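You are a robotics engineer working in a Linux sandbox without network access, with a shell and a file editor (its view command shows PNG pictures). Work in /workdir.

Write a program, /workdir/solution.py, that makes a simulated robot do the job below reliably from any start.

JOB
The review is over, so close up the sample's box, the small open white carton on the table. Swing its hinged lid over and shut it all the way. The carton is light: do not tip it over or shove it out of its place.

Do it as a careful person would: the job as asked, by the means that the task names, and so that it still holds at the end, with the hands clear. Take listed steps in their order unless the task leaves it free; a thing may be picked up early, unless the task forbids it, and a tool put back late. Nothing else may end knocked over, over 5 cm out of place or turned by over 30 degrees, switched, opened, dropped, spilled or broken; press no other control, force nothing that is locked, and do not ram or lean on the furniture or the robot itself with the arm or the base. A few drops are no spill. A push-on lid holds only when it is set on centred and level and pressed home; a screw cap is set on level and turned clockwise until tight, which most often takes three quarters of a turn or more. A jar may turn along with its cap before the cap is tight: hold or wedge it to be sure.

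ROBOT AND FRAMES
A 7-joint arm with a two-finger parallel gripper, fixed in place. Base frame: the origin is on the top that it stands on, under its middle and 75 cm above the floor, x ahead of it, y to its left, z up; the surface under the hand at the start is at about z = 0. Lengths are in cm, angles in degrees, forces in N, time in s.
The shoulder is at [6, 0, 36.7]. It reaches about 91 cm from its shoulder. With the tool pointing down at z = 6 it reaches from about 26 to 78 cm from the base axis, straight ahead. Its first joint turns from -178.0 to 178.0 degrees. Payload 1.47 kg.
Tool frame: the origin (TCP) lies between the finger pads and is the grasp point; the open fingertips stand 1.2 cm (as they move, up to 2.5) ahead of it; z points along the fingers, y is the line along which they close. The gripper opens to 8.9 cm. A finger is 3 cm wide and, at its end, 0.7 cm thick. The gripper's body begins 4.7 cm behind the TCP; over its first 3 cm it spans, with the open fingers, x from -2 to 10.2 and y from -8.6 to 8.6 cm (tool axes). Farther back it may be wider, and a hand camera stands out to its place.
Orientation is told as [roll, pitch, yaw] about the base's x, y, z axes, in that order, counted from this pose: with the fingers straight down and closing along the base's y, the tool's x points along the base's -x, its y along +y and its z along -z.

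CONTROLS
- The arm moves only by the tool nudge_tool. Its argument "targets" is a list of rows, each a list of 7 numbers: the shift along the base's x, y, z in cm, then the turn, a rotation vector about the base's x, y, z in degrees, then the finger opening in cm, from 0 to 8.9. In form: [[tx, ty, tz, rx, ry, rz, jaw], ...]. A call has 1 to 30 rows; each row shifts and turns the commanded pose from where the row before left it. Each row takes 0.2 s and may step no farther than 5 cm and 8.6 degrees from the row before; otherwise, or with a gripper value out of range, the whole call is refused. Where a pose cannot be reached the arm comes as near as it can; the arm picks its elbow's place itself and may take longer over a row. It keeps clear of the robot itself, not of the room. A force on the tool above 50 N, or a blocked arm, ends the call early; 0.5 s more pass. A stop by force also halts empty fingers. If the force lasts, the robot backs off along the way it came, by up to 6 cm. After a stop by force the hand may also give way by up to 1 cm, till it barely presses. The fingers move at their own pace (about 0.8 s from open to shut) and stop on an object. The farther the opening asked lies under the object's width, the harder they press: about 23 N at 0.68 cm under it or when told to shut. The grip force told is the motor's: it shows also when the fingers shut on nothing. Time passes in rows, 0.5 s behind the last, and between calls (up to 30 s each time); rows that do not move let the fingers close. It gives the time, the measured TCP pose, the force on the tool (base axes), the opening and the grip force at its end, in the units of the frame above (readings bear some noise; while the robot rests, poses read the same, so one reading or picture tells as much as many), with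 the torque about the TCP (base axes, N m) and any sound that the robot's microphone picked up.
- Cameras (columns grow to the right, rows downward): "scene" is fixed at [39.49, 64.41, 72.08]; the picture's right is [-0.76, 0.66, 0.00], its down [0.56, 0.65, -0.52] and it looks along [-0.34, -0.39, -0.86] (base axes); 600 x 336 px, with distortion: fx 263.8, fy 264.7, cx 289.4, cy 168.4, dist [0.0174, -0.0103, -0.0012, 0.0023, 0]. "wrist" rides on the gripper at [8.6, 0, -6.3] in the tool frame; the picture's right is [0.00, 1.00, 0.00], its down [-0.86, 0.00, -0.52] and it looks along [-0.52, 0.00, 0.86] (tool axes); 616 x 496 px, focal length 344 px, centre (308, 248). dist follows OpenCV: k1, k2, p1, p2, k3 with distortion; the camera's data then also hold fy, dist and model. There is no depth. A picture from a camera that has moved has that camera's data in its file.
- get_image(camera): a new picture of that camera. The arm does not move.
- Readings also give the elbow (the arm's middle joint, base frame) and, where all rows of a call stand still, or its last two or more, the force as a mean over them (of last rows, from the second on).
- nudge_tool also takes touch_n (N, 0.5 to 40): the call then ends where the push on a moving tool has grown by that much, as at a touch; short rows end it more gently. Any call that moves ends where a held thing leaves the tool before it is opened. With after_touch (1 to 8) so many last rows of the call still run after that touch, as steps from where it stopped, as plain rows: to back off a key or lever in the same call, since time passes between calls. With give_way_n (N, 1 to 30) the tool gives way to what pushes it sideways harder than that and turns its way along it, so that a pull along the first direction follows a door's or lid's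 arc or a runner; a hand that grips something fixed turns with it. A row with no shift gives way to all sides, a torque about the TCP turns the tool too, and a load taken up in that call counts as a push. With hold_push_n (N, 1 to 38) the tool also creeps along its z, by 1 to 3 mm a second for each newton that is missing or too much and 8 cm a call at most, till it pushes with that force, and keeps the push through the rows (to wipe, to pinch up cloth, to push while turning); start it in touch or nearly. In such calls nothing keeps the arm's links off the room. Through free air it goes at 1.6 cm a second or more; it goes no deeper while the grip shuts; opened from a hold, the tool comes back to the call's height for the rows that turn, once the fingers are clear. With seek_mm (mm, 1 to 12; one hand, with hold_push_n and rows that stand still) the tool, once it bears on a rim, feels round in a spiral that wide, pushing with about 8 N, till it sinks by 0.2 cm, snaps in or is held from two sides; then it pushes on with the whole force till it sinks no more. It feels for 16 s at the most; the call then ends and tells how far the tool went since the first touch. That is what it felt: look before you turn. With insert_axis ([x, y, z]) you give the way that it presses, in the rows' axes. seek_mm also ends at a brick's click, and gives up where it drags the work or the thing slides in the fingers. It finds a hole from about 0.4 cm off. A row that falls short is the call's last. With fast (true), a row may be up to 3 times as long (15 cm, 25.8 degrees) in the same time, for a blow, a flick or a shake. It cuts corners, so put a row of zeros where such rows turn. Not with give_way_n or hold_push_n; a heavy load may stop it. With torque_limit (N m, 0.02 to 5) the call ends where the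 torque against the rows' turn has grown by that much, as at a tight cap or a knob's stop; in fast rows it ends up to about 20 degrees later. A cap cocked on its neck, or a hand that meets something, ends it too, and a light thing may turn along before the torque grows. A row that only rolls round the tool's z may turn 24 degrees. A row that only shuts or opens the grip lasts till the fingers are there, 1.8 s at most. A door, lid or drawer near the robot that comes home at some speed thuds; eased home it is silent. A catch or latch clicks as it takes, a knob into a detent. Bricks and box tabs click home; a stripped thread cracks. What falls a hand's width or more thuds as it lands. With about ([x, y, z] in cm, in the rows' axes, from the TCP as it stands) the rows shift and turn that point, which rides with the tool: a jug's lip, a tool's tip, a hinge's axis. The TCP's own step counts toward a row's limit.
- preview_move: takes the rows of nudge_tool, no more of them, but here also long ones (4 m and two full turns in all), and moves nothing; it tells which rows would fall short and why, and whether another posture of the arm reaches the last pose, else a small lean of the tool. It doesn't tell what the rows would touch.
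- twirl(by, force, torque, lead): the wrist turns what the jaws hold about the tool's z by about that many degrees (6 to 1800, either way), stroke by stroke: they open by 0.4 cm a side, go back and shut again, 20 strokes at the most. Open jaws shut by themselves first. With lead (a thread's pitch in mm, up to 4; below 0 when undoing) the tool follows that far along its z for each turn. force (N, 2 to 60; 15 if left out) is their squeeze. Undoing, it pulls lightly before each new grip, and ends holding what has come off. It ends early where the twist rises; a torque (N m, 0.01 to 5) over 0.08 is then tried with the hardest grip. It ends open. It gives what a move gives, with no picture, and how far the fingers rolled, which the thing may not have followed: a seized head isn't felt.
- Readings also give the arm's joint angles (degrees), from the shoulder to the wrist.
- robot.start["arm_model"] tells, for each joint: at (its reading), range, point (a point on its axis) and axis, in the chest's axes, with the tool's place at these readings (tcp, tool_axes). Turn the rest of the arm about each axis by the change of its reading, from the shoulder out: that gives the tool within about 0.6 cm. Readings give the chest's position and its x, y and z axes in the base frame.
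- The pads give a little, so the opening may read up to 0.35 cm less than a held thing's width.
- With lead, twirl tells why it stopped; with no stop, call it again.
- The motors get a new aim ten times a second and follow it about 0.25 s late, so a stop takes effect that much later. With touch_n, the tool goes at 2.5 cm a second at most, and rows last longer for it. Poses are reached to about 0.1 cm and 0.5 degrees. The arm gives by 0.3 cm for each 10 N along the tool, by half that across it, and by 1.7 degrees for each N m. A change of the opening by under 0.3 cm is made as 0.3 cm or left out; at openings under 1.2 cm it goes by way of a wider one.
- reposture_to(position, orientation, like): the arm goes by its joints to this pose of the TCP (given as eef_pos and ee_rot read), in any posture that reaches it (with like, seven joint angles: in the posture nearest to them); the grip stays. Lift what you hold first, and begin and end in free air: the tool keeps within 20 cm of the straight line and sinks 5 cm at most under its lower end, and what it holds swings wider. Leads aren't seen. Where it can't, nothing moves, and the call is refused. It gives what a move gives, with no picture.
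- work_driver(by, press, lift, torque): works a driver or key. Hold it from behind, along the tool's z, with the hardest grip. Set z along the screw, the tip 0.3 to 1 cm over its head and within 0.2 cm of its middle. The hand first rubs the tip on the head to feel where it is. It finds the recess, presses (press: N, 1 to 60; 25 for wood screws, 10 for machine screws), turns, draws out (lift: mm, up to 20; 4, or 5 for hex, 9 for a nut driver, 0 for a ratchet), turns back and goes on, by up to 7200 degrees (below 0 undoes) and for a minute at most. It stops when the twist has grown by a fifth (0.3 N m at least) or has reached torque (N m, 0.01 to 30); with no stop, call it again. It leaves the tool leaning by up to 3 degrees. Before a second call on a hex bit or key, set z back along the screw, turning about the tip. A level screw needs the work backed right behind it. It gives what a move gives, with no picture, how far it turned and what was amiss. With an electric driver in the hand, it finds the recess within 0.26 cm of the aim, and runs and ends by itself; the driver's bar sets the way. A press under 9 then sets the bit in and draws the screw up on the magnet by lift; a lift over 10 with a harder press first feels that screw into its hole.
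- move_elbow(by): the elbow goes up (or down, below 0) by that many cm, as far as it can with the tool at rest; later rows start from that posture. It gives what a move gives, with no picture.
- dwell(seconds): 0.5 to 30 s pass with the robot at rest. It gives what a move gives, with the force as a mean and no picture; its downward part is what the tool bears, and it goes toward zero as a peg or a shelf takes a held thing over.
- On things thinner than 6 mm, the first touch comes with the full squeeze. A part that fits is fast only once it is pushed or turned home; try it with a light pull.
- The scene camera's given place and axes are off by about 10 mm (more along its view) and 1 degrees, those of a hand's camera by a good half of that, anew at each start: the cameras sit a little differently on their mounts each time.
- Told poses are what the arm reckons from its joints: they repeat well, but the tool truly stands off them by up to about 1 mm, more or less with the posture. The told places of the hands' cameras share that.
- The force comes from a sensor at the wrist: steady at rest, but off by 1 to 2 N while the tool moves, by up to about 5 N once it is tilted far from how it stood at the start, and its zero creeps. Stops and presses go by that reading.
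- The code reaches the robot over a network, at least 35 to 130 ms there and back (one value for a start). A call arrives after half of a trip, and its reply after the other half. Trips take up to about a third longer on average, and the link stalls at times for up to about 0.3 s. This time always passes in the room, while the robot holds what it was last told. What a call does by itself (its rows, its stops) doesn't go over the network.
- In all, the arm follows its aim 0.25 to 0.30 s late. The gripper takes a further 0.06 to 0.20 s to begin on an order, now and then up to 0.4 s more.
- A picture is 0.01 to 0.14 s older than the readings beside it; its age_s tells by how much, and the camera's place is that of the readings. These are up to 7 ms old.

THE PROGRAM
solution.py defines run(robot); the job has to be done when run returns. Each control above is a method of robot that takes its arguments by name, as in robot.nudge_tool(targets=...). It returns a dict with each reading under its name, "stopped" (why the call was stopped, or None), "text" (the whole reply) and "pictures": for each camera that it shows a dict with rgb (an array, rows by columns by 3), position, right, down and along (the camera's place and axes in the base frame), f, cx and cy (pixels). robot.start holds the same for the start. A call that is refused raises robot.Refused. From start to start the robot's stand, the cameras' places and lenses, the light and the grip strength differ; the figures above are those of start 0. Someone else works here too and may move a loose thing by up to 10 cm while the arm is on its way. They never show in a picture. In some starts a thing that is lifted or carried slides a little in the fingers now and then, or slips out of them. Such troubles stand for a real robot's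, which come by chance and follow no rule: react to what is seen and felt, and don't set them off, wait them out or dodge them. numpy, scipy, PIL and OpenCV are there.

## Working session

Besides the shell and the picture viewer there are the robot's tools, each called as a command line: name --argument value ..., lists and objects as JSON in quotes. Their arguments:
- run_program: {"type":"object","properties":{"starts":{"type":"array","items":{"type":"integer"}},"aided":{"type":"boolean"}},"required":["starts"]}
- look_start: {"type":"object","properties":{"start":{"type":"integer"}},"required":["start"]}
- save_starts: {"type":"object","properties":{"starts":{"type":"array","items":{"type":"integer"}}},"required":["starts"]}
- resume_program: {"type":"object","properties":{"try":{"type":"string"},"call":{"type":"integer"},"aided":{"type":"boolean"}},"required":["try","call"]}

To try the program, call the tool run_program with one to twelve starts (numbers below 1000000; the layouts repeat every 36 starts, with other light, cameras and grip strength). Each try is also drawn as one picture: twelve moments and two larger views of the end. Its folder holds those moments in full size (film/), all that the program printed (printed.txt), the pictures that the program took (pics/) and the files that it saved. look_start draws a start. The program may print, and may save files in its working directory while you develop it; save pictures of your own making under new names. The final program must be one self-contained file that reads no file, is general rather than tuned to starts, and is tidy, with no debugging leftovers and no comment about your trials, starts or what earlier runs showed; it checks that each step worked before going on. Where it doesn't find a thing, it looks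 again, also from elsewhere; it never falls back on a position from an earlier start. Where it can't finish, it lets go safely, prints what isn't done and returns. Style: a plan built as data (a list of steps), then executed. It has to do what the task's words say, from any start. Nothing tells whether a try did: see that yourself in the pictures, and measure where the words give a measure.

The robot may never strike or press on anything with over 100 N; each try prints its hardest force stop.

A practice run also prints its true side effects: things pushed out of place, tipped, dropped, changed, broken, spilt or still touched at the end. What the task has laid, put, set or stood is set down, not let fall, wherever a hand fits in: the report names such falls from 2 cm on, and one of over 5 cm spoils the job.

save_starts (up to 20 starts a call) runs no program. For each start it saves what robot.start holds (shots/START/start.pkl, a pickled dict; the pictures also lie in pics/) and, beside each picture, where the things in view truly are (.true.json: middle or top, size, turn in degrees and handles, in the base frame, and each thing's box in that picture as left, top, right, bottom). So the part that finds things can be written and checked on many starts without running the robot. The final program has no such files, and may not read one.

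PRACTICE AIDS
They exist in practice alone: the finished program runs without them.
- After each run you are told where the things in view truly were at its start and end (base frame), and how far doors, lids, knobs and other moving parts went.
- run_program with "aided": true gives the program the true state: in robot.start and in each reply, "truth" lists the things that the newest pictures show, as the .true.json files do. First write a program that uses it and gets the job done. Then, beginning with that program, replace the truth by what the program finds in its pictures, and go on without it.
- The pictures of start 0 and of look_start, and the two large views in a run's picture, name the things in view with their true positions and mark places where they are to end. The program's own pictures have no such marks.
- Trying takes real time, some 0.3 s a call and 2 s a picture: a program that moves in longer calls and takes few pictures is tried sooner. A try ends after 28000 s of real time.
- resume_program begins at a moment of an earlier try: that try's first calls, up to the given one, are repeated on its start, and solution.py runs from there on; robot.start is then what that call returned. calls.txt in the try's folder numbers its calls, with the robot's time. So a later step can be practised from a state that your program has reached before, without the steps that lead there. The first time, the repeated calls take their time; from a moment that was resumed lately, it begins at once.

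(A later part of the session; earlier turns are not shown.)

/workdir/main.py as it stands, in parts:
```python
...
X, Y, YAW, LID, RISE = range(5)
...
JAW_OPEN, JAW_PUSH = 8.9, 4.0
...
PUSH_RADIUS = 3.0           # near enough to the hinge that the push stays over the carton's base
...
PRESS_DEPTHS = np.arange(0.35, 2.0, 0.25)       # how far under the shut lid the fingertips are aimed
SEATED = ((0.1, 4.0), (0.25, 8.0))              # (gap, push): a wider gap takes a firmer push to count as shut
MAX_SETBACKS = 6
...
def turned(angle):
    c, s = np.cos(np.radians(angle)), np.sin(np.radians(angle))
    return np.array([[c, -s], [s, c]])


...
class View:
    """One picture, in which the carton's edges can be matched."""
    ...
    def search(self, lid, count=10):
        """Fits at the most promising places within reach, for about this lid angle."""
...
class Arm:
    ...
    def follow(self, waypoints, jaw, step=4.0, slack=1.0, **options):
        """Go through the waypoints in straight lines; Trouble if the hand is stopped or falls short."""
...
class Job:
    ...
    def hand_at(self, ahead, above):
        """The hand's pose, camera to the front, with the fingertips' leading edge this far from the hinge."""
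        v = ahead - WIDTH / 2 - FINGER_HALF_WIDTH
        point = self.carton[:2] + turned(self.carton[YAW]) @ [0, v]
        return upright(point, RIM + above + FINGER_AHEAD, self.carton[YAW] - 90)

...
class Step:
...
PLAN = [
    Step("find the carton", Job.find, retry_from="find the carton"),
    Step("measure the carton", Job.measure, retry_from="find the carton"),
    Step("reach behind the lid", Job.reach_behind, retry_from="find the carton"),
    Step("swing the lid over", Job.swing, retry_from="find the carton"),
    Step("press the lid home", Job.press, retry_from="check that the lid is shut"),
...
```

View /workdir/runs/010_start75/film.png

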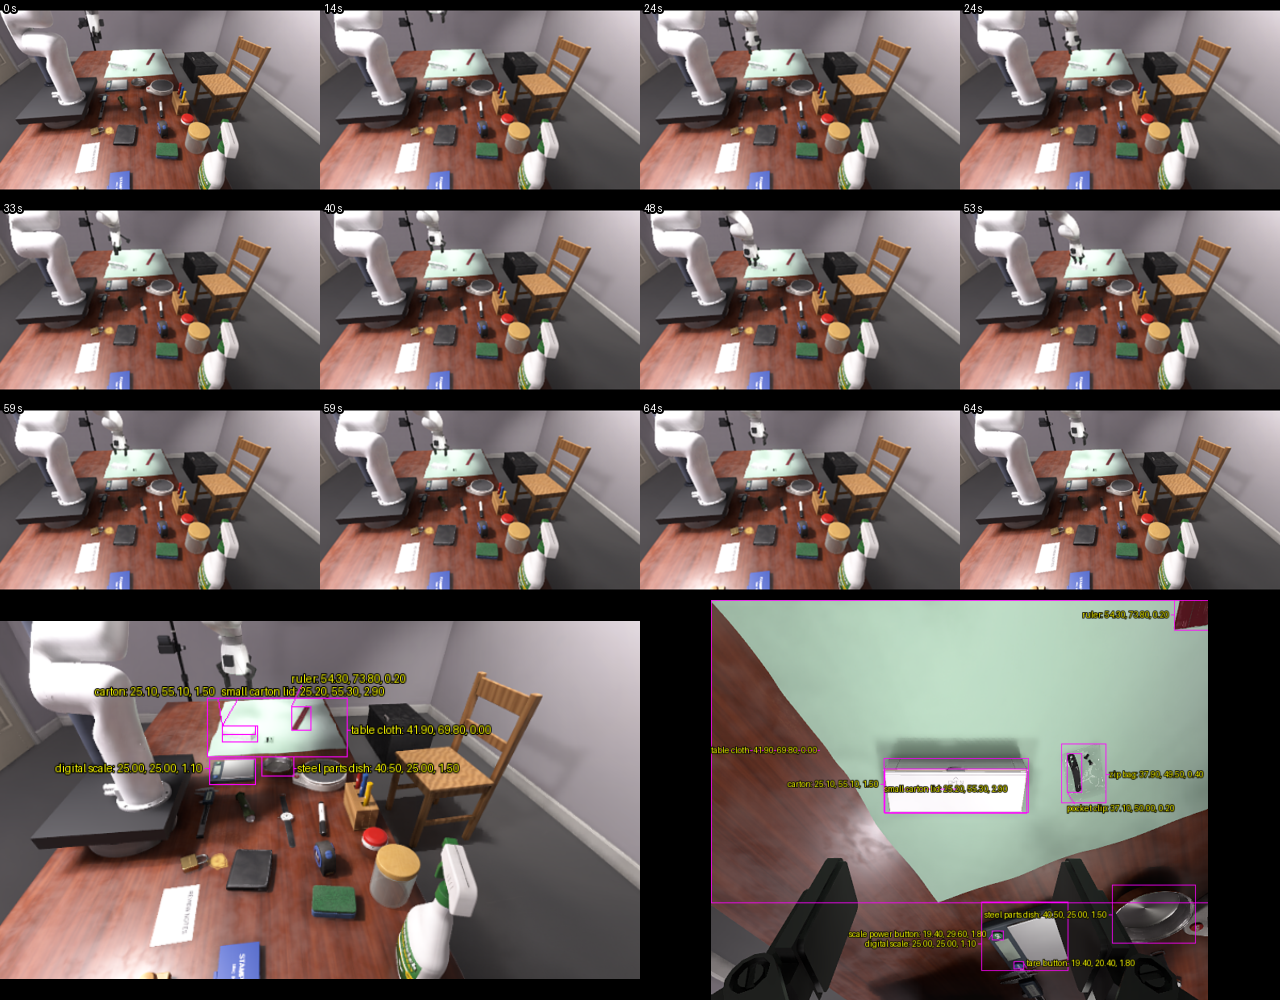

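```bash
cd /workdir && ls runs/010_start75 runs/010_start75/pics && for d in runs/010_*; do echo == $d; cat $d/printed.txt; done; cat runs/010_start75/calls.txt | cut -c1-200
```

```text
runs/010_start75:
calls.txt
film
film.png
pics
printed.txt
solution.py

runs/010_start75/pics:
000_scene.json
000_scene.png
000_wrist.json
000_wrist.png
003_wrist.json
003_wrist.png
006_wrist.json
006_wrist.png
009_wrist.json
009_wrist.png
012_wrist.json
012_wrist.png
014_wrist.json
014_wrist.png
017_wrist.json
017_wrist.png
020_wrist.json
020_wrist.png
027_wrist.json
027_wrist.png
== runs/010_start13
DEBUG   scores [(129, 0.88)]DEBUG find [32. 55.] True
DEBUG   scores [(130, 0.86)]DEBUG   scores [(132, 0.87)]DEBUG   scores [(133, 0.84)]DEBUG solved [30.11 59.77 -0.   -0.14] 0.05
DEBUG confirm [0.1, 0.2, -0.2, -0.1, -0.0] 0.81
DEBUG confirm [0.1, 0.1, 0.0, -0.5, 0.0] 0.85
DEBUG confirm [0.0, 0.0, 0.0, -115.2, 0.2] 0.76
DEBUG press 0.35 -0.01 4.7
DEBUG   scores [(4, 0.86)]DEBUG check [30.2, 60.0, 333.8, 3.5, -0.2]
The carton is shut.
== runs/010_start41
DEBUG   scores [(130, 0.85)]DEBUG find [31. 54.] True
DEBUG   scores [(132, 0.85)]DEBUG   scores [(130, 0.85)]DEBUG   scores [(134, 0.83)]DEBUG solved [29.99 54.72 -0.47  0.3 ] 0.04
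DEBUG confirm [0.2, 0.1, 0.2, 1.3, -0.2] 0.81
DEBUG confirm [0.2, 0.1, -0.2, 2.0, -0.1] 0.82
DEBUG confirm [0.1, 0.1, -0.6, -110.0, 0.2] 0.81
DEBUG press 0.35 -0.03 4.0
DEBUG press 0.60 -0.04 7.4
DEBUG   scores [(4, 0.85)]DEBUG check [30.1, 55.1, 332.5, 4.2, -0.6]
The carton is shut.
== runs/010_start50
DEBUG   scores [(131, 0.85)]DEBUG find [30. 54.] True
DEBUG   scores [(133, 0.84)]DEBUG   scores [(133, 0.87)]DEBUG   scores [(136, 0.83)]DEBUG solved [30.09 54.79 -0.35 -0.45] 0.12
DEBUG confirm [0.2, 0.2, 0.0, -0.2, -0.0] 0.82
DEBUG confirm [0.1, 0.2, -0.1, -0.8, 0.1] 0.83
DEBUG confirm [0.1, 0.1, 0.0, -112.9, 0.4] 0.80
DEBUG press 0.35 -0.04 5.1
DEBUG   scores [(4, 0.86)]DEBUG check [30.3, 55.2, 333.5, 4.2, -0.3]
The carton is shut.
== runs/010_start68
DEBUG   scores 0.61DEBUG find [60. 22.] False
DEBUG   scores [(131, 0.85)]DEBUG find [32. 55.] True
DEBUG   scores [(130, 0.86)]DEBUG   scores [(131, 0.84)]DEBUG   scores [(134, 0.83)]DEBUG solved [30.11 54.74  0.1  -0.09] 0.02
DEBUG confirm [0.1, 0.2, 0.0, 0.7, 0.0] 0.82
DEBUG confirm [0.0, 0.1, 0.0, 1.4, 0.0] 0.84
DEBUG confirm [-0.0, 0.1, 0.2, -110.8, 0.3] 0.82
DEBUG press 0.35 0.00 4.7
DEBUG   scores [(4, 0.85)]DEBUG check [30.2, 55.0, 334.1, 3.7, -0.2]
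The carton is shut.
== runs/010_start75
DEBUG   scores [(129, 0.86)]DEBUG find [26. 55.] True
DEBUG   scores [(129, 0.88)]DEBUG   scores [(131, 0.84)]DEBUG   scores [(136, 0.83)]DEBUG solved [25.03 54.77  1.12 -0.3 ] 0.01
DEBUG confirm [0.2, 0.1, -0.2, 0.0, 0.0] 0.84
DEBUG confirm [0.2, 0.1, -0.5, 1.4, 0.0] 0.85
DEBUG confirm [0.1, 0.1, -0.6, -109.4, 0.2] 0.85
DEBUG press 0.35 -0.06 3.7
DEBUG press 0.60 -0.08 6.0
DEBUG   scores [(4, 0.86)]DEBUG check [25.1, 55.1, 333.4, 3.7, -1.7]
The carton is shut.
== runs/010_start86
DEBUG   scores [(130, 0.84)]DEBUG find [29. 55.] True
DEBUG   scores [(130, 0.87)]DEBUG   scores [(130, 0.85)]DEBUG   scores [(134, 0.84)]DEBUG solved [30.15 54.76  0.23  0.1 ] 0.04
DEBUG confirm [0.1, 0.2, -0.2, 1.2, -0.2] 0.80
DEBUG confirm [0.0, 0.1, 0.0, -0.3, -0.2] 0.84
DEBUG confirm [0.1, 0.1, -0.4, -112.3, 0.2] 0.80
DEBUG press 0.35 -0.01 4.6
DEBUG   scores [(4, 0.84)]DEBUG check [30.3, 55.1, 333.8, 3.7, -0.4]
The carton is shut.
1 13.8 s nudge_tool
2 13.8 s get_image
3 23.9 s nudge_tool
4 23.9 s get_image
5 32.9 s nudge_tool
6 33.0 s get_image
7 40.1 s nudge_tool
8 40.2 s get_image
9 44.6 s nudge_tool
10 44.6 s get_image
11 47.6 s nudge_tool
12 47.7 s get_image
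13 52.8 s nudge_tool
14 52.8 s get_image
15 55.2 s nudge_tool
16 56.2 s nudge_tool
17 57.1 s nudge_tool
18 58.5 s nudge_tool
19 60.1 s dwell
20 60.1 s get_image
21 63.9 s nudge_tool
```

```bash
cd /workdir && cp main.py main_debug.py && grep -v DEBUG main_debug.py > main.py && sed -i 's/SEATED = ((0.1, 4.0), (0.25, 8.0))  /SEATED = ((0.1, 3.3), (0.25, 8.0))  /' main.py && sed -i 's/SEATED = ((0.1, 4.0), (0.25, 8.0))  /SEATED = ((0.1, 3.3), (0.25, 8.0))  /' main_debug.py && grep -n SEATED main.py
cat > mk.py <<'EOF'
import sys
fault = sys.argv[1]
src = open('main_debug.py').read()
src += '''

# ---- test harness
_fired = []
def _after(name, fn):
    i = [s.name for s in PLAN].index(name)
    old = PLAN[i]
    def action(job):
        old.action(job)
        if name not in _fired:
            _fired.append(name)
            fn(job)
    PLAN[i] = Step(old.name, action, old.retry_from)
def _skip_once(name):
    i = [s.name for s in PLAN].index(name)
    old = PLAN[i]
    def action(job):
        if name not in _fired:
            _fired.append(name)
            print("FAULT skip", name)
            job.carton[LID] = 0
            job.arm.follow([job.hand_at(PUSH_RADIUS, 2.5)], JAW_PUSH)
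            return
        old.action(job)
    PLAN[i] = Step(old.name, action, old.retry_from)
def _shift(lo, hi, yaw=0):
    def fn(job):
        rng = np.random.default_rng(int(abs(job.robot.start["pictures"]["wrist"]["rgb"].sum())))
        d = turned(rng.uniform(0, 360)) @ [rng.uniform(lo, hi), 0]
        a = rng.uniform(-yaw, yaw)
        print("FAULT shift (carton axes)", (turned(-job.carton[YAW]) @ d).round(1), round(a))
        job.carton[:2] += d
        job.carton[YAW] += a
    return fn
''' + fault + '\n'
open('solution.py', 'w').write(src)
EOF
python mk.py '_after("find the carton", _shift(4, 10, 20)); _after("measure the carton", _shift(1, 10, 15))' && python -c "import solution"
```

```text
43:SEATED = ((0.1, 3.3), (0.25, 8.0))              # (gap, push): a wider gap takes a firmer push to count as shut
417:            if any(gap < widest and push > least for widest, least in SEATED):
```

run_program --starts '[5,6,8,10]'

```text
start 5: the program ran to its end; ended at 98 s after 36 calls; force stops 0; side effects: none; picture: runs/011_start5/film.png
truly, at the start (base frame, cm): small carton lid middle [28.2, 51.0, 5.1], turned to 130.0 degrees (shut 0.0, open 150.0); scale power button middle [24.4, 29.6, 1.8], slid to -0.0 (shut 0.0, open 0.2); digital scale middle [30.0, 25.0, 1.1], turned -90.0 degrees; zip bag middle [43.1, 49.7, 0.4], its own corners [[41.5, 53.1, 0.2], [40.7, 46.9, 0.4], [44.7, 46.5, 0.5], [45.3, 52.7, 0.5]], 100% lying open; pocket clip middle [42.3, 50.2, 0.2], turned -94.0 degrees; steel parts dish middle [45.5, 25.0, 1.5], turned -90.0 degrees; harmonica middle [30.0, 55.0, 1.3], turned -28.0 degrees; carton middle [30.0, 54.7, 1.5], turned -26.0 degrees; tare button middle [24.4, 20.4, 1.8], slid to -0.0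 (shut 0.0, open 0.2); turntable button middle [51.7, 18.0, 1.8], slid to -0.0 (shut 0.0, open 0.2); calliper slider middle [23.3, 10.6, 0.7], slid to 1.2 (shut 0.0, open 14.5); turntable platter middle [61.0, 18.0, 3.3], turned to -0.0 degrees (shut 0.0, open 360.0); display turntable middle [59.5, 18.0, 1.4], turned -90.0 degrees; pocket torch middle [35.0, 4.0, 1.5], turned -72.0 degrees; table cloth middle [47.1, 70.0, 0.0], its own corners [[19.9, 99.4, 0.1], [18.9, 38.6, 0.1], [74.2, 39.3, 0.1], [74.5, 100.7, 0.1]], 100% lying open; digital calliper middle [22.4, 4.9, 0.4], turned -90.0 degrees
truly, at the end (base frame, cm): small carton lid middle [30.2, 55.1, 2.9], turned to -0.0 degrees (shut 0.0, open 150.0); carton middle [30.1, 54.9, 1.5], turned -27.0 degrees; pocket clip middle [42.1, 50.0, 0.2], turned -94.0 degrees; zip bag middle [42.8, 49.5, 0.4], its own corners [[41.3, 52.9, 0.2], [40.5, 46.7, 0.4], [44.5, 46.3, 0.5], [45.1, 52.5, 0.5]], 100% lying open; clip screw middle [43.8, 50.6, 0.2], turned 13.0 degrees; table cloth middle [46.8, 69.7, 0.0], its own corners [[19.6, 99.0, 0.1], [18.8, 38.3, 0.1], [74.1, 39.3, 0.1], [74.1, 100.5, 0.1]], 100% lying open; scale power button middle [24.4, 29.6, 1.8], slid to -0.0 (shut 0.0, open 0.2); ruler middle [59.3, 73.8, 0.2], turned -109.0 degrees; digital scale middle [30.0, 25.0, 1.1], turned -90.0 degrees; steel parts dish middle [45.5, 25.0, 1.5], turned -90.0 degrees; tare button middle [24.4, 20.4, 1.8], slid to -0.0 (shut 0.0, open 0.2)
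truly, parts that move: small carton lid turns from 0 (shut) to 150 (open) degrees: 130 at the start, -0 to 130 on the way, -0 at the end; scale power button slides from 0 (shut) to 2 (open) mm: -0 at the start, -0 to -0 on the way, -0 at the end; tare button slides from 0 (shut) to 2 (open) mm: -0 at the start, -0 to -0 on the way, -0 at the end; turntable button slides from 0 (shut) to 2 (open) mm: -0 at the start, -0 to -0 on the way, -0 at the end; calliper slider slides from 0 (shut) to 145 (open) mm: 12 at the start, 12 to 12 on the way, 12 at the end; turntable platter turns from 0 (shut) to 360 (open) degrees: -0 at the start, -0 to -0 on the way, -0 at the end
DEBUG   scores [(128, 0.85)]DEBUG find [32. 54.] True
FAULT shift (carton axes) [ 3.4 -7.9] -11
DEBUG   scores [(129, 0.76)]Could not measure the carton: the carton is not where it was first seen.
DEBUG   scores [(128, 0.87)]DEBUG find [29. 45.] True
DEBUG   scores [(130, 0.85)]DEBUG   scores [(130, 0.82)]DEBUG   scores [(134, 0.84)]DEBUG solved [30.1  54.81  0.69  0.18] 0.04
FAULT shift (carton axes) [ 3.1 -7.2] -8
DEBUG confirm [0.7, -0.2, 11.5, 9.1, -1.1] 0.10
Could not reach behind the lid: the carton and its lid are not as expected.
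DEBUG   scores [(129, 0.82)]DEBUG find [30. 47.] True
DEBUG   scores [(129, 0.86)]DEBUG   scores [(131, 0.82)]DEBUG   scores [(134, 0.86)]DEBUG solved [ 3.010e+01  5.477e+01  0.000e+00 -2.000e-02] 0.03
DEBUG confirm [0.0, 0.2, 0.2, 0.2, -0.3] 0.83
DEBUG confirm [0.2, 0.2, -0.2, 0.2, -0.2] 0.85
DEBUG confirm [0.1, 0.1, 0.4, -115.9, 0.2] 0.80
DEBUG press 0.35 0.00 5.4
DEBUG   scores [(2, 0.82)]DEBUG check [30.3, 55.1, 332.8, 2.4, 0.2]
The carton is shut.

start 6: the program ran to its end; ended at 103 s after 36 calls; force stops 0; side effects: none; picture: runs/011_start6/film.png
truly, at the start (base frame, cm): small carton lid middle [23.2, 51.0, 5.1], turned to 130.0 degrees (shut 0.0, open 150.0); torch button middle [30.5, 2.5, 2.8], slid to -0.0 (shut 0.0, open 0.2); pocket torch middle [30.0, 4.0, 1.5], turned -72.0 degrees; turntable button middle [46.7, 18.0, 1.8], slid to -0.0 (shut 0.0, open 0.2); steel parts dish middle [40.5, 25.0, 1.5], turned -90.0 degrees; digital scale middle [25.0, 25.0, 1.1], turned -90.0 degrees; calliper slider middle [18.3, 10.6, 0.7], slid to 1.2 (shut 0.0, open 14.5); wristwatch middle [42.0, -1.0, 0.5], turned -86.0 degrees; digital calliper middle [17.4, 4.9, 0.4], turned -90.0 degrees; turntable platter middle [56.0, 18.0, 3.3], turned to -0.0 degrees (shut 0.0, open 360.0); display turntable middle [54.5, 18.0, 1.4], turned -90.0 degrees; marker pen middle [52.0, -3.0, 0.9], turned -96.0 degrees; star driver middle [63.2, 2.2, 7.6], turned -90.0 degrees; star driver middle [63.2, -1.9, 7.6], turned -90.0 degrees; star driver middle [63.2, -5.9, 7.6], turned -90.0 degrees; driver block middle [63.0, -2.0, 3.8], turned -90.0 degrees
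truly, at the end (base frame, cm): small carton lid middle [25.2, 55.1, 2.9], turned to -0.0 degrees (shut 0.0, open 150.0); carton middle [25.1, 54.9, 1.5], turned -26.0 degrees; pocket clip middle [37.2, 50.2, 0.2], turned -94.0 degrees; zip bag middle [38.0, 49.7, 0.4], its own corners [[36.4, 53.1, 0.2], [35.7, 46.9, 0.4], [39.6, 46.4, 0.5], [40.2, 52.7, 0.5]], 100% lying open; table cloth middle [42.0, 70.0, 0.0], its own corners [[14.9, 99.4, 0.1], [13.8, 38.6, 0.1], [69.2, 39.3, 0.1], [69.5, 100.7, 0.1]], 100% lying open; scale power button middle [19.4, 29.6, 1.8], slid to -0.0 (shut 0.0, open 0.2); ruler middle [54.5, 74.0, 0.2], turned -109.0 degrees; digital scale middle [25.0, 25.0, 1.1], turned -90.0 degrees; steel parts dish middle [40.5, 25.0, 1.5], turned -90.0 degrees; tare button middle [19.4, 20.4, 1.8], slid to -0.0 (shut 0.0, open 0.2)
truly, parts that move: small carton lid turns from 0 (shut) to 150 (open) degrees: 130 at the start, -0 to 130 on the way, -0 at the end; torch button slides from 0 (shut) to 2 (open) mm: -0 at the start, -0 to -0 on the way, -0 at the end; turntable button slides from 0 (shut) to 2 (open) mm: -0 at the start, -0 to -0 on the way, -0 at the end; calliper slider slides from 0 (shut) to 145 (open) mm: 12 at the start, 12 to 12 on the way, 12 at the end; turntable platter turns from 0 (shut) to 360 (open) degrees: -0 at the start, -0 to -0 on the way, -0 at the end; scale power button slides from 0 (shut) to 2 (open) mm: -0 at the start, -0 to -0 on the way, -0 at the end; tare button slides from 0 (shut) to 2 (open) mm: -0 at the start, -0 to -0 on the way, -0 at the end
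DEBUG   scores [(130, 0.85)]DEBUG find [24. 54.] True
FAULT shift (carton axes) [ 9.1 -2.1] -14
DEBUG   scores 0.66Could not measure the carton: the carton is not where it was first seen.
DEBUG   scores [(128, 0.86)]DEBUG find [31. 49.] True
DEBUG   scores [(130, 0.88)]DEBUG   scores [(131, 0.86)]DEBUG   scores [(135, 0.84)]DEBUG solved [25.02 54.79  0.66 -1.12] 0.02
FAULT shift (carton axes) [ 8.8 -2. ] -11
DEBUG confirm [0.2, 1.7, -3.4, 18.0, -0.0] 0.08
Could not reach behind the lid: the carton and its lid are not as expected.
DEBUG   scores [(130, 0.82)]DEBUG find [32. 49.] True
DEBUG   scores [(130, 0.86)]DEBUG   scores [(131, 0.87)]DEBUG   scores [(133, 0.85)]DEBUG solved [ 2.498e+01  5.477e+01 -2.000e-02 -1.000e-02] 0.04
DEBUG confirm [0.2, 0.1, -0.9, -0.5, -0.0] 0.83
DEBUG confirm [0.2, 0.1, -0.4, 1.1, -0.0] 0.86
DEBUG confirm [0.0, 0.0, 0.0, -112.6, 0.2] 0.84
DEBUG press 0.35 0.03 5.5
DEBUG   scores [(4, 0.87)]DEBUG check [25.1, 54.9, 334.0, 3.7, -1.1]
The carton is shut.

start 8: the program ran to its end; ended at 125 s after 43 calls; force stops 0; side effects: none; picture: runs/011_start8/film.png
truly, at the start (base frame, cm): small carton lid middle [28.2, 51.0, 5.1], turned to 130.0 degrees (shut 0.0, open 150.0); steel parts dish middle [45.5, 25.0, 1.5], turned -90.0 degrees; turntable button middle [51.7, 18.0, 1.8], slid to -0.0 (shut 0.0, open 0.2); digital scale middle [30.0, 25.0, 1.1], turned -90.0 degrees; turntable platter middle [61.0, 18.0, 3.3], turned to -0.0 degrees (shut 0.0, open 360.0); display turntable middle [59.5, 18.0, 1.4], turned -90.0 degrees; scale power button middle [24.4, 29.6, 1.8], slid to -0.0 (shut 0.0, open 0.2); tare button middle [24.4, 20.4, 1.8], slid to -0.0 (shut 0.0, open 0.2); zip bag middle [43.1, 49.7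, 0.4], its own corners [[41.5, 53.1, 0.2], [40.7, 46.9, 0.4], [44.7, 46.5, 0.5], [45.3, 52.7, 0.5]], 100% lying open; pocket clip middle [42.3, 50.2, 0.2], turned -94.0 degrees; torch button middle [35.5, 2.5, 2.8], slid to -0.0 (shut 0.0, open 0.2); pocket torch middle [35.0, 4.0, 1.5], turned -72.0 degrees; star driver middle [68.2, 2.2, 7.6], turned -90.0 degrees; calliper slider middle [23.3, 10.6, 0.7], slid to 1.2 (shut 0.0, open 14.5); harmonica middle [30.0, 55.0, 1.3], turned -28.0 degrees; carton middle [30.0, 54.7, 1.5], turned -26.0 degrees
truly, at the end (base frame, cm): small carton lid middle [30.3, 55.3, 2.9], turned to -0.0 degrees (shut 0.0, open 150.0); carton middle [30.2, 55.1, 1.5], turned -26.0 degrees; pocket clip middle [42.2, 50.1, 0.2], turned -94.0 degrees; zip bag middle [43.0, 49.5, 0.4], its own corners [[41.4, 52.9, 0.2], [40.7, 46.7, 0.4], [44.6, 46.3, 0.5], [45.2, 52.5, 0.5]], 100% lying open; clip screw middle [44.0, 50.7, 0.2], turned 13.0 degrees; table cloth middle [47.0, 69.8, 0.0], its own corners [[19.7, 99.1, 0.1], [18.9, 38.4, 0.1], [74.2, 39.3, 0.1], [74.3, 100.6, 0.1]], 100% lying open; scale power button middle [24.4, 29.6, 1.8], slid to -0.0 (shut 0.0, open 0.2); ruler middle [59.4, 73.8, 0.2], turned -109.0 degrees; digital scale middle [30.0, 25.0, 1.1], turned -90.0 degrees; steel parts dish middle [45.5, 25.0, 1.5], turned -90.0 degrees; tare button middle [24.4, 20.4, 1.8], slid to -0.0 (shut 0.0, open 0.2)
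truly, parts that move: small carton lid turns from 0 (shut) to 150 (open) degrees: 130 at the start, -0 to 130 on the way, -0 at the end; turntable button slides from 0 (shut) to 2 (open) mm: -0 at the start, -0 to -0 on the way, -0 at the end; turntable platter turns from 0 (shut) to 360 (open) degrees: -0 at the start, -0 to -0 on the way, -0 at the end; scale power button slides from 0 (shut) to 2 (open) mm: -0 at the start, -0 to -0 on the way, -0 at the end; tare button slides from 0 (shut) to 2 (open) mm: -0 at the start, -0 to -0 on the way, -0 at the end; torch button slides from 0 (shut) to 2 (open) mm: -0 at the start, -0 to -0 on the way, -0 at the end; calliper slider slides from 0 (shut) to 145 (open) mm: 12 at the start, 12 to 12 on the way, 12 at the end
DEBUG   scores [(0, 0.77)]DEBUG find [30. 31.] True
FAULT shift (carton axes) [ 3.  -7.8] 8
DEBUG   scores 0.63Could not measure the carton: the carton is not where it was first seen.
DEBUG   scores [(4, 0.81)]DEBUG find [33. 20.] True
DEBUG   scores [(0, 0.75)]DEBUG   scores 0.55Could not measure the carton: the carton is not where it was first seen.
DEBUG   scores [(129, 0.81)]DEBUG find [31. 28.] True
DEBUG   scores [(131, 0.87)]DEBUG   scores [(131, 0.86)]DEBUG   scores [(135, 0.84)]DEBUG solved [30.11 54.73  0.62  0.48] 0.02
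FAULT shift (carton axes) [ 5.4 -5.4] 6
DEBUG confirm [-0.9, -1.0, -4.4, -3.4, -0.2] 0.08
Could not reach behind the lid: the carton and its lid are not as expected.
DEBUG   scores [(130, 0.85)]DEBUG find [33. 48.] True
DEBUG   scores [(131, 0.87)]DEBUG   scores [(131, 0.85)]DEBUG   scores [(133, 0.84)]DEBUG solved [ 3.007e+01  5.471e+01 -0.000e+00  2.000e-02] 0.01
DEBUG confirm [0.1, 0.2, -0.2, 0.5, 0.0] 0.81
DEBUG confirm [0.0, 0.2, 0.0, 0.7, 0.1] 0.86
DEBUG confirm [0.0, 0.2, 0.4, -115.3, 0.3] 0.79
DEBUG press 0.35 0.02 4.7
DEBUG   scores [(4, 0.85)]DEBUG check [30.3, 55.1, 334.4, 3.5, -0.3]
The carton is shut.

start 10: the program ran to its end; ended at 99 s after 36 calls; force stops 0; side effects: none; picture: runs/011_start10/film.png
truly, at the start (base frame, cm): small carton lid middle [28.2, 51.0, 5.1], turned to 130.0 degrees (shut 0.0, open 150.0); scale power button middle [24.4, 29.6, 1.8], slid to -0.0 (shut 0.0, open 0.2); harmonica middle [30.0, 55.0, 1.3], turned -28.0 degrees; carton middle [30.0, 54.7, 1.5], turned -26.0 degrees; digital scale middle [30.0, 25.0, 1.1], turned -90.0 degrees; tare button middle [24.4, 20.4, 1.8], slid to -0.0 (shut 0.0, open 0.2); pocket clip middle [42.3, 50.2, 0.2], turned -94.0 degrees; zip bag middle [43.1, 49.7, 0.4], its own corners [[41.5, 53.1, 0.2], [40.7, 46.9, 0.4], [44.7, 46.5, 0.5], [45.3, 52.7, 0.5]], 100% lying open; calliper slider middle [23.3, 10.6, 0.7], slid to 1.2 (shut 0.0, open 14.5); steel parts dish middle [45.5, 25.0, 1.5], turned -90.0 degrees
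truly, at the end (base frame, cm): small carton lid middle [30.3, 55.2, 2.9], turned to -0.0 degrees (shut 0.0, open 150.0); carton middle [30.2, 55.0, 1.5], turned -26.0 degrees; pocket clip middle [42.1, 50.1, 0.2], turned -94.0 degrees; zip bag middle [42.9, 49.6, 0.4], its own corners [[41.3, 52.9, 0.2], [40.6, 46.8, 0.4], [44.5, 46.3, 0.5], [45.1, 52.6, 0.5]], 100% lying open; clip screw middle [43.9, 50.7, 0.2], turned 13.0 degrees; table cloth middle [46.9, 69.8, 0.0], its own corners [[19.8, 99.2, 0.1], [18.7, 38.4, 0.1], [74.1, 39.3, 0.1], [74.3, 100.6, 0.1]], 100% lying open; scale power button middle [24.4, 29.6, 1.8], slid to -0.0 (shut 0.0, open 0.2); ruler middle [59.3, 73.8, 0.2], turned -109.0 degrees; digital scale middle [30.0, 25.0, 1.1], turned -90.0 degrees; steel parts dish middle [45.5, 25.0, 1.5], turned -90.0 degrees; tare button middle [24.4, 20.4, 1.8], slid to -0.0 (shut 0.0, open 0.2)
truly, parts that move: small carton lid turns from 0 (shut) to 150 (open) degrees: 130 at the start, -0 to 130 on the way, -0 at the end; scale power button slides from 0 (shut) to 2 (open) mm: -0 at the start, -0 to -0 on the way, -0 at the end; tare button slides from 0 (shut) to 2 (open) mm: -0 at the start, -0 to -0 on the way, -0 at the end; calliper slider slides from 0 (shut) to 145 (open) mm: 12 at the start, 12 to 12 on the way, 12 at the end; turntable button slides from 0 (shut) to 2 (open) mm: -0 at the start, -0 to -0 on the way, -0 at the end
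DEBUG   scores [(130, 0.85)]DEBUG find [31. 53.] True
FAULT shift (carton axes) [-1.7 -4.1] -1
DEBUG   scores [(130, 0.86)]Could not measure the carton: the carton is not where it was first seen.
DEBUG   scores [(129, 0.81)]DEBUG find [26. 51.] True
DEBUG   scores [(130, 0.87)]DEBUG   scores [(130, 0.86)]DEBUG   scores [(134, 0.84)]DEBUG solved [30.04 54.74  0.89  0.16] 0.07
FAULT shift (carton axes) [-0.6 -1.6] -1
DEBUG confirm [1.4, 1.4, 1.1, 0.5, 0.0] 0.80
Could not reach behind the lid: the carton and its lid are not as expected.
DEBUG   scores [(129, 0.81)]DEBUG find [29. 54.] True
DEBUG   scores [(130, 0.88)]DEBUG   scores [(131, 0.85)]DEBUG   scores [(136, 0.86)]DEBUG solved [ 3.003e+01  5.473e+01 -1.000e-02 -0.000e+00] 0.03
DEBUG confirm [0.1, 0.2, 0.2, 0.0, 0.0] 0.82
DEBUG confirm [0.1, 0.2, -0.2, 1.4, 0.0] 0.85
DEBUG confirm [0.1, 0.1, -0.1, -115.1, 0.2] 0.81
DEBUG press 0.35 -0.02 5.2
DEBUG   scores [(4, 0.87)]DEBUG check [30.2, 55.0, 333.5, 3.7, -1.1]
The carton is shut.
```

```bash
cd /workdir && ls runs/011_start8/pics | grep png; cat sheet.py; cat runs/011_start8/pics/003_wrist.json; python - <<'EOF'
from PIL import Image
import glob
fs = sorted(glob.glob('runs/011_start8/pics/*.png'))[:8]
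W,H=462,372
im=Image.new('RGB',(W*4,H*2))
for i,f in enumerate(fs):
    im.paste(Image.open(f).convert('RGB').resize((W,H)),((i%4)*W,(i//4)*H))
im.save('/tmp/s8.png'); print(fs)
EOF
```

```text
000_scene.png
000_wrist.png
003_wrist.png
006_wrist.png
010_wrist.png
013_wrist.png
016_wrist.png
020_wrist.png
023_wrist.png
026_wrist.png
029_wrist.png
032_wrist.png
035_wrist.png
038_wrist.png
041_wrist.png
044_wrist.png
046_wrist.png
049_wrist.png
051_wrist.png
057_wrist.png
import sys
from PIL import Image, ImageDraw
def sheet(files,out,cols=3,scale=1.0,crop=None):
    ims=[Image.open(f).convert('RGB') for f in files]
    if crop: ims=[i.crop(crop) for i in ims]
    w,h=[int(x*scale) for x in ims[0].size]
    W=Image.new('RGB',(w*cols,h*((len(ims)+cols-1)//cols)))
    for k,i in enumerate(ims):
        i=i.resize((w,h),Image.BICUBIC); ImageDraw.Draw(i).text((3,3),files[k][-28:],fill=(255,0,0))
        W.paste(i,((k%cols)*w,(k//cols)*h))
    W.save(out)
{"position": [40.47, 41.98, 42.22], "right": [0.7175, -0.6966, 0.0037], "down": [-0.5972, -0.6123, 0.5181], "along": [-0.3587, -0.3738, -0.8553], "f": 344.1, "cx": 308.0, "cy": 248.0, "age_s": 0.09}['runs/011_start8/pics/000_scene.png', 'runs/011_start8/pics/000_wrist.png', 'runs/011_start8/pics/003_wrist.png', 'runs/011_start8/pics/006_wrist.png', 'runs/011_start8/pics/010_wrist.png', 'runs/011_start8/pics/013_wrist.png', 'runs/011_start8/pics/016_wrist.png', 'runs/011_start8/pics/020_wrist.png']
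```

View /tmp/s8.png

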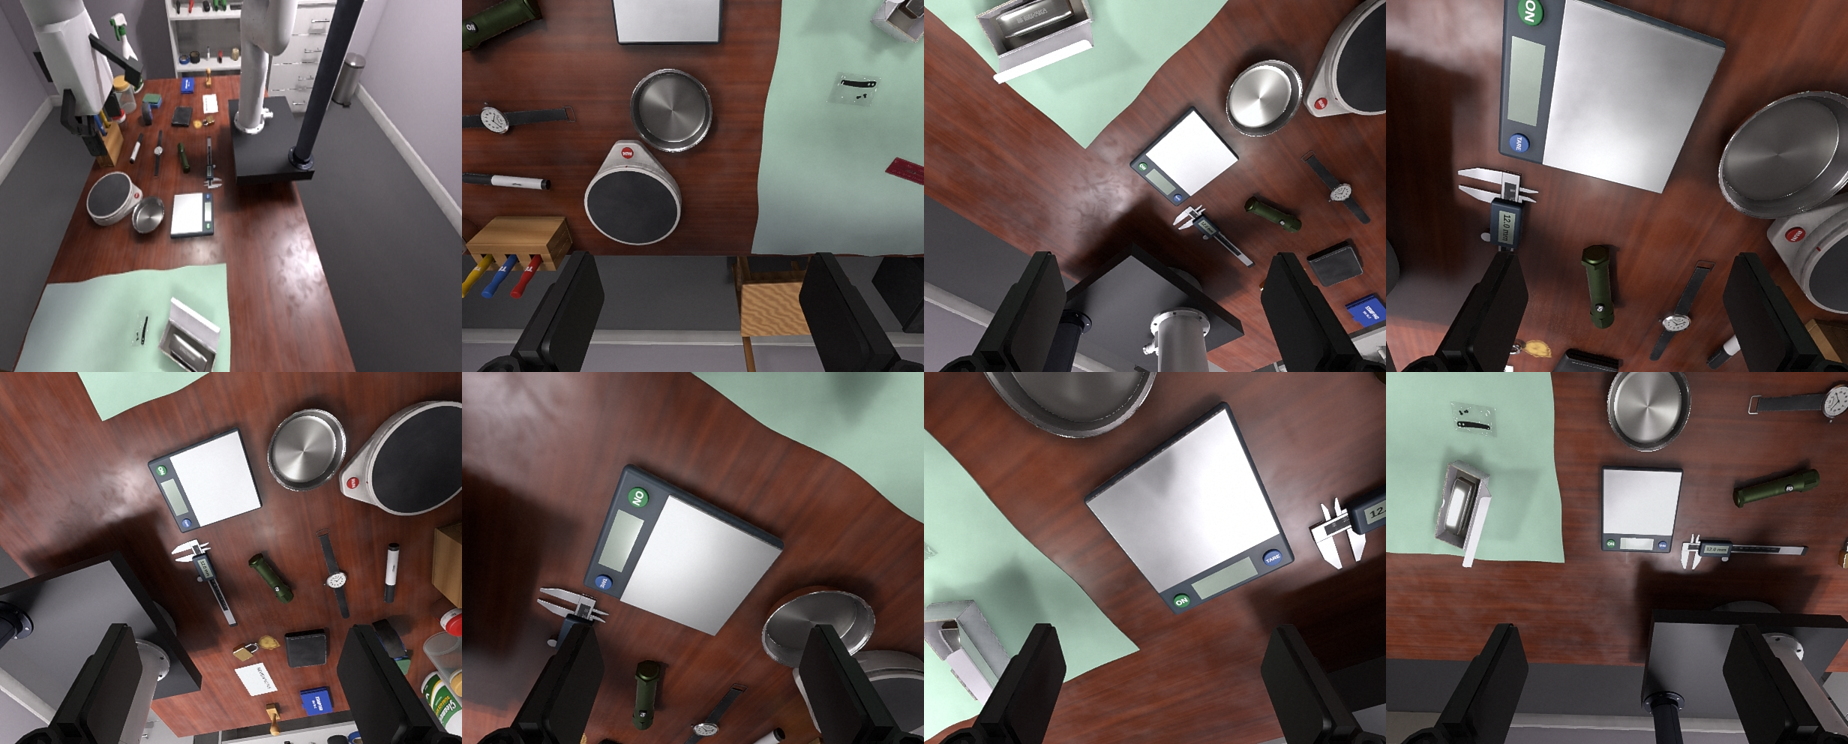

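```bash
cd /workdir && ls shots | head -50 | tr '\n' ' '; ls shots/8 shots/8/pics; cat > tv5.py <<'EOF'
import pickle, json, glob, sys, numpy as np
from multiprocessing import Pool
import main as m
TRUE=[(25,54.7),(30,54.7),(30,59.7)]
def one(s):
    st=pickle.load(open(f'shots/{s}/start.pkl','rb'))
    out=[]
    for name,p in st['pictures'].items():
        ss=m.View(p).search(m.LID_OPEN)
        good=[x for x in ss if min(np.linalg.norm(x.pose[:2]-t) for t in TRUE)<4]
        bad=[x for x in ss if min(np.linalg.norm(x.pose[:2]-t) for t in TRUE)>=4]
        f=lambda l:(lambda x:f"{x.score:.2f}/m{x.match:.2f} {x.pose.round(0).astype(int).tolist()}" if x else '-')(max(l,key=lambda x:x.score,default=None))
        out.append(f"{name} T {f(good):42s} F {f(bad):42s}")
    return f"{s:2d} "+' | '.join(out)
if __name__=='__main__':
    with Pool(2) as P:
        for r in P.imap(one,range(36)): print(r)
EOF
OMP_NUM_THREADS=1 OPENBLAS_NUM_THREADS=1 python tv5.py
```

```text
0 1 10 11 12 13 14 15 16 17 18 19 2 20 21 22 23 24 25 26 27 28 29 3 30 31 32 33 34 35 4 5 6 7 8 9 shots/8:
pics
start.pkl

shots/8/pics:
000_scene.json
000_scene.png
000_scene.true.json
000_wrist.json
000_wrist.png
000_wrist.true.json
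 0 scene T 0.78/m0.78 [27, 55, 154, 116, 0]           F 0.60/m0.60 [42, -56, 181, 138, -1]         | wrist T -                                          F 0.51/m0.51 [25, 32, 266, 103, 0]          
 1 scene T 0.73/m0.87 [30, 61, 333, 130, 1]           F 0.69/m0.69 [29, 35, -2, 142, 2]            | wrist T -                                          F 0.49/m0.49 [54, 9, 240, 119, -1]          
 2 scene T 0.82/m0.82 [29, 55, 334, 128, -1]          F 0.73/m0.73 [27, 51, 152, 117, -1]          | wrist T 0.83/m0.83 [30, 55, 334, 129, 0]           F 0.53/m0.53 [68, 32, 266, 114, -2]         
 3 scene T 0.76/m0.76 [26, 55, 333, 129, 1]           F 0.57/m0.57 [24, -69, 175, 116, -2]         | wrist T -                                          F 0.52/m0.52 [59, 32, 89, 134, -2]          
 4 scene T -                                          F 0.48/m0.48 [25, -12, 4, 134, 0]            | wrist T 0.81/m0.81 [30, 61, 333, 129, 0]           F 0.53/m0.58 [51, 5, 238, 104, -2]          
 5 scene T 0.80/m0.80 [32, 54, 332, 132, 0]           F 0.71/m0.71 [31, 29, -3, 146, 2]            | wrist T 0.77/m0.89 [31, 55, 334, 128, -1]          F 0.58/m0.58 [68, 32, 270, 131, 1]          
 6 scene T 0.76/m0.76 [24, 54, 333, 127, -1]          F 0.73/m0.73 [23, 51, 151, 139, -1]          | wrist T -                                          F 0.50/m0.50 [56, 2, 89, 128, -2]           
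 7 scene T 0.85/m0.85 [30, 60, 334, 130, -2]          F 0.68/m0.68 [30, 35, -1, 142, 0]            | wrist T -                                          F 0.49/m0.49 [23, 30, 270, 135, 0]          
 8 scene T 0.68/m0.86 [31, 57, 334, 131, 1]           F 0.71/m0.71 [30, 31, -2, 148, 2]            | wrist T -                                          F 0.45/m0.45 [62, -1, 230, 129, -1]         
 9 scene T -                                          F 0.58/m0.58 [2, 40, 16, 131, -1]            | wrist T 0.79/m0.79 [31, 60, 333, 130, 0]           F 0.55/m0.55 [21, 51, 269, 135, 1]          
10 scene T 0.82/m0.82 [31, 53, 334, 129, 0]           F 0.72/m0.72 [30, 50, 150, 138, 1]           | wrist T 0.77/m0.77 [31, 55, 334, 130, -1]          F 0.57/m0.57 [66, 33, 268, 123, -1]         
11 scene T 0.78/m0.78 [31, 59, 334, 128, 0]           F 0.53/m0.53 [31, 30, 4, 130, -1]            | wrist T -                                          F 0.45/m0.45 [29, 31, 92, 148, -2]          
12 scene T 0.52/m0.52 [30, 53, 0, 128, -1]            F 0.65/m0.65 [30, 23, 180, 128, -1]          | wrist T -                                          F 0.51/m0.51 [26, 24, 91, 128, -2]          
13 scene T -                                          F 0.62/m0.62 [2, 31, 16, 124, 1]             | wrist T 0.26/m0.27 [28, 56, 323, 134, 0]           F 0.37/m0.37 [28, 31, 93, 138, -1]          
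14 scene T 0.61/m0.61 [30, 56, 332, 128, -1]          F 0.69/m0.69 [30, 21, 181, 130, 1]           | wrist T 0.73/m0.73 [30, 55, 334, 130, -1]          F 0.52/m0.52 [22, 25, 261, 135, 1]          
15 scene T -                                          F 0.71/m0.71 [32, 32, -1, 75, -2]            | wrist T 0.49/m0.49 [29, 60, 334, 150, -1]          F 0.55/m0.55 [60, 50, 275, 117, -2]         
16 scene T 0.72/m0.85 [32, 55, 334, 129, -1]          F 0.65/m0.65 [32, 31, 0, 150, 1]             | wrist T 0.84/m0.84 [30, 55, 334, 129, 0]           F 0.60/m0.61 [29, 29, -2, 144, -1]          
17 scene T 0.72/m0.85 [32, 60, 333, 130, 1]           F 0.69/m0.69 [31, 34, -2, 150, 2]            | wrist T -                                          F 0.47/m0.47 [56, 9, 252, 105, 0]           
18 scene T 0.80/m0.80 [30, 55, 332, 130, -2]          F 0.69/m0.69 [29, 31, -3, 139, -1]           | wrist T 0.73/m0.73 [31, 55, 332, 130, -1]          F 0.52/m0.52 [46, 31, 245, 127, 0]          
19 scene T 0.84/m0.84 [30, 59, 335, 128, -2]          F 0.68/m0.68 [30, 34, -1, 140, 1]            | wrist T -                                          F 0.46/m0.46 [52, 20, 288, 140, 0]          
20 scene T -                                          F 0.64/m0.64 [31, 24, 180, 126, 1]           | wrist T 0.76/m0.76 [31, 55, 334, 130, -1]          F 0.47/m0.47 [25, 36, 178, 115, 0]          
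21 scene T 0.69/m0.69 [31, 57, 334, 128, -1]          F 0.60/m0.60 [43, -46, 198, 144, 1]          | wrist T -                                          F 0.51/m0.51 [65, -3, 258, 150, 1]          
22 scene T -                                          F 0.61/m0.61 [32, 19, 179, 124, -1]          | wrist T 0.79/m0.79 [30, 55, 333, 129, 0]           F 0.58/m0.58 [66, 33, 273, 111, -1]         
23 scene T 0.80/m0.80 [30, 55, 335, 130, 0]           F 0.62/m0.62 [31, 28, 1, 146, 0]             | wrist T -                                          F 0.55/m0.55 [30, 24, 182, 150, 0]          
24 scene T 0.79/m0.79 [31, 53, 333, 128, -2]          F 0.66/m0.66 [29, 50, 149, 140, -1]          | wrist T 0.78/m0.78 [30, 55, 333, 129, -1]          F 0.40/m0.40 [22, 37, 180, 128, -1]         
25 scene T -                                          F 0.61/m0.61 [30, 25, 178, 122, 0]           | wrist T 0.76/m0.76 [31, 54, 334, 129, -2]          F 0.57/m0.57 [64, 32, 270, 122, 0]          
26 scene T 0.80/m0.82 [31, 54, 334, 129, 0]           F 0.72/m0.72 [29, 50, 154, 119, -1]          | wrist T 0.80/m0.80 [30, 55, 334, 131, 1]           F 0.50/m0.50 [25, 24, 270, 131, -2]         
27 scene T -                                          F 0.60/m0.60 [2, 36, 25, 149, 1]             | wrist T 0.79/m0.79 [30, 55, 333, 130, 0]           F 0.41/m0.46 [27, 23, 275, 118, -2]         
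28 scene T -                                          F 0.57/m0.57 [-9, 69, 88, 150, -1]           | wrist T 0.82/m0.82 [30, 54, 333, 129, 0]           F 0.55/m0.55 [66, 32, 273, 111, -1]         
29 scene T 0.62/m0.80 [29, 57, 332, 126, 0]           F 0.61/m0.61 [29, 29, -1, 140, 0]            | wrist T 0.67/m0.67 [31, 54, 334, 130, -1]          F 0.51/m0.51 [43, 22, 66, 125, 0]           
30 scene T 0.81/m0.81 [30, 55, 333, 128, -2]          F 0.65/m0.65 [31, 30, -2, 136, 0]            | wrist T 0.83/m0.83 [31, 55, 332, 131, 0]           F 0.50/m0.50 [55, 45, 90, 120, 0]           
31 scene T 0.72/m0.72 [31, 55, 334, 128, 1]           F 0.54/m0.54 [66, 33, 89, 140, -1]           | wrist T -                                          F 0.41/m0.41 [56, -2, 264, 128, 0]          
32 scene T 0.55/m0.55 [31, 57, 347, 121, 0]           F 0.64/m0.64 [31, 23, 180, 135, 0]           | wrist T -                                          F 0.49/m0.49 [60, 3, 264, 141, 0]           
33 scene T 0.82/m0.82 [31, 53, 334, 128, -1]          F 0.72/m0.72 [29, 49, 153, 118, 0]           | wrist T 0.82/m0.82 [31, 55, 333, 130, -1]          F 0.57/m0.57 [30, 29, -1, 144, 0]           
34 scene T 0.52/m0.79 [29, 55, 333, 128, 0]           F 0.69/m0.69 [29, 30, -1, 146, 2]            | wrist T -                                          F 0.29/m0.33 [26, 35, 175, 121, 0]          
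35 scene T 0.83/m0.83 [31, 56, 333, 131, -1]          F 0.69/m0.69 [30, 31, -1, 140, 2]            | wrist T -                                          F 0.44/m0.44 [29, 26, -2, 150, -1]          
```

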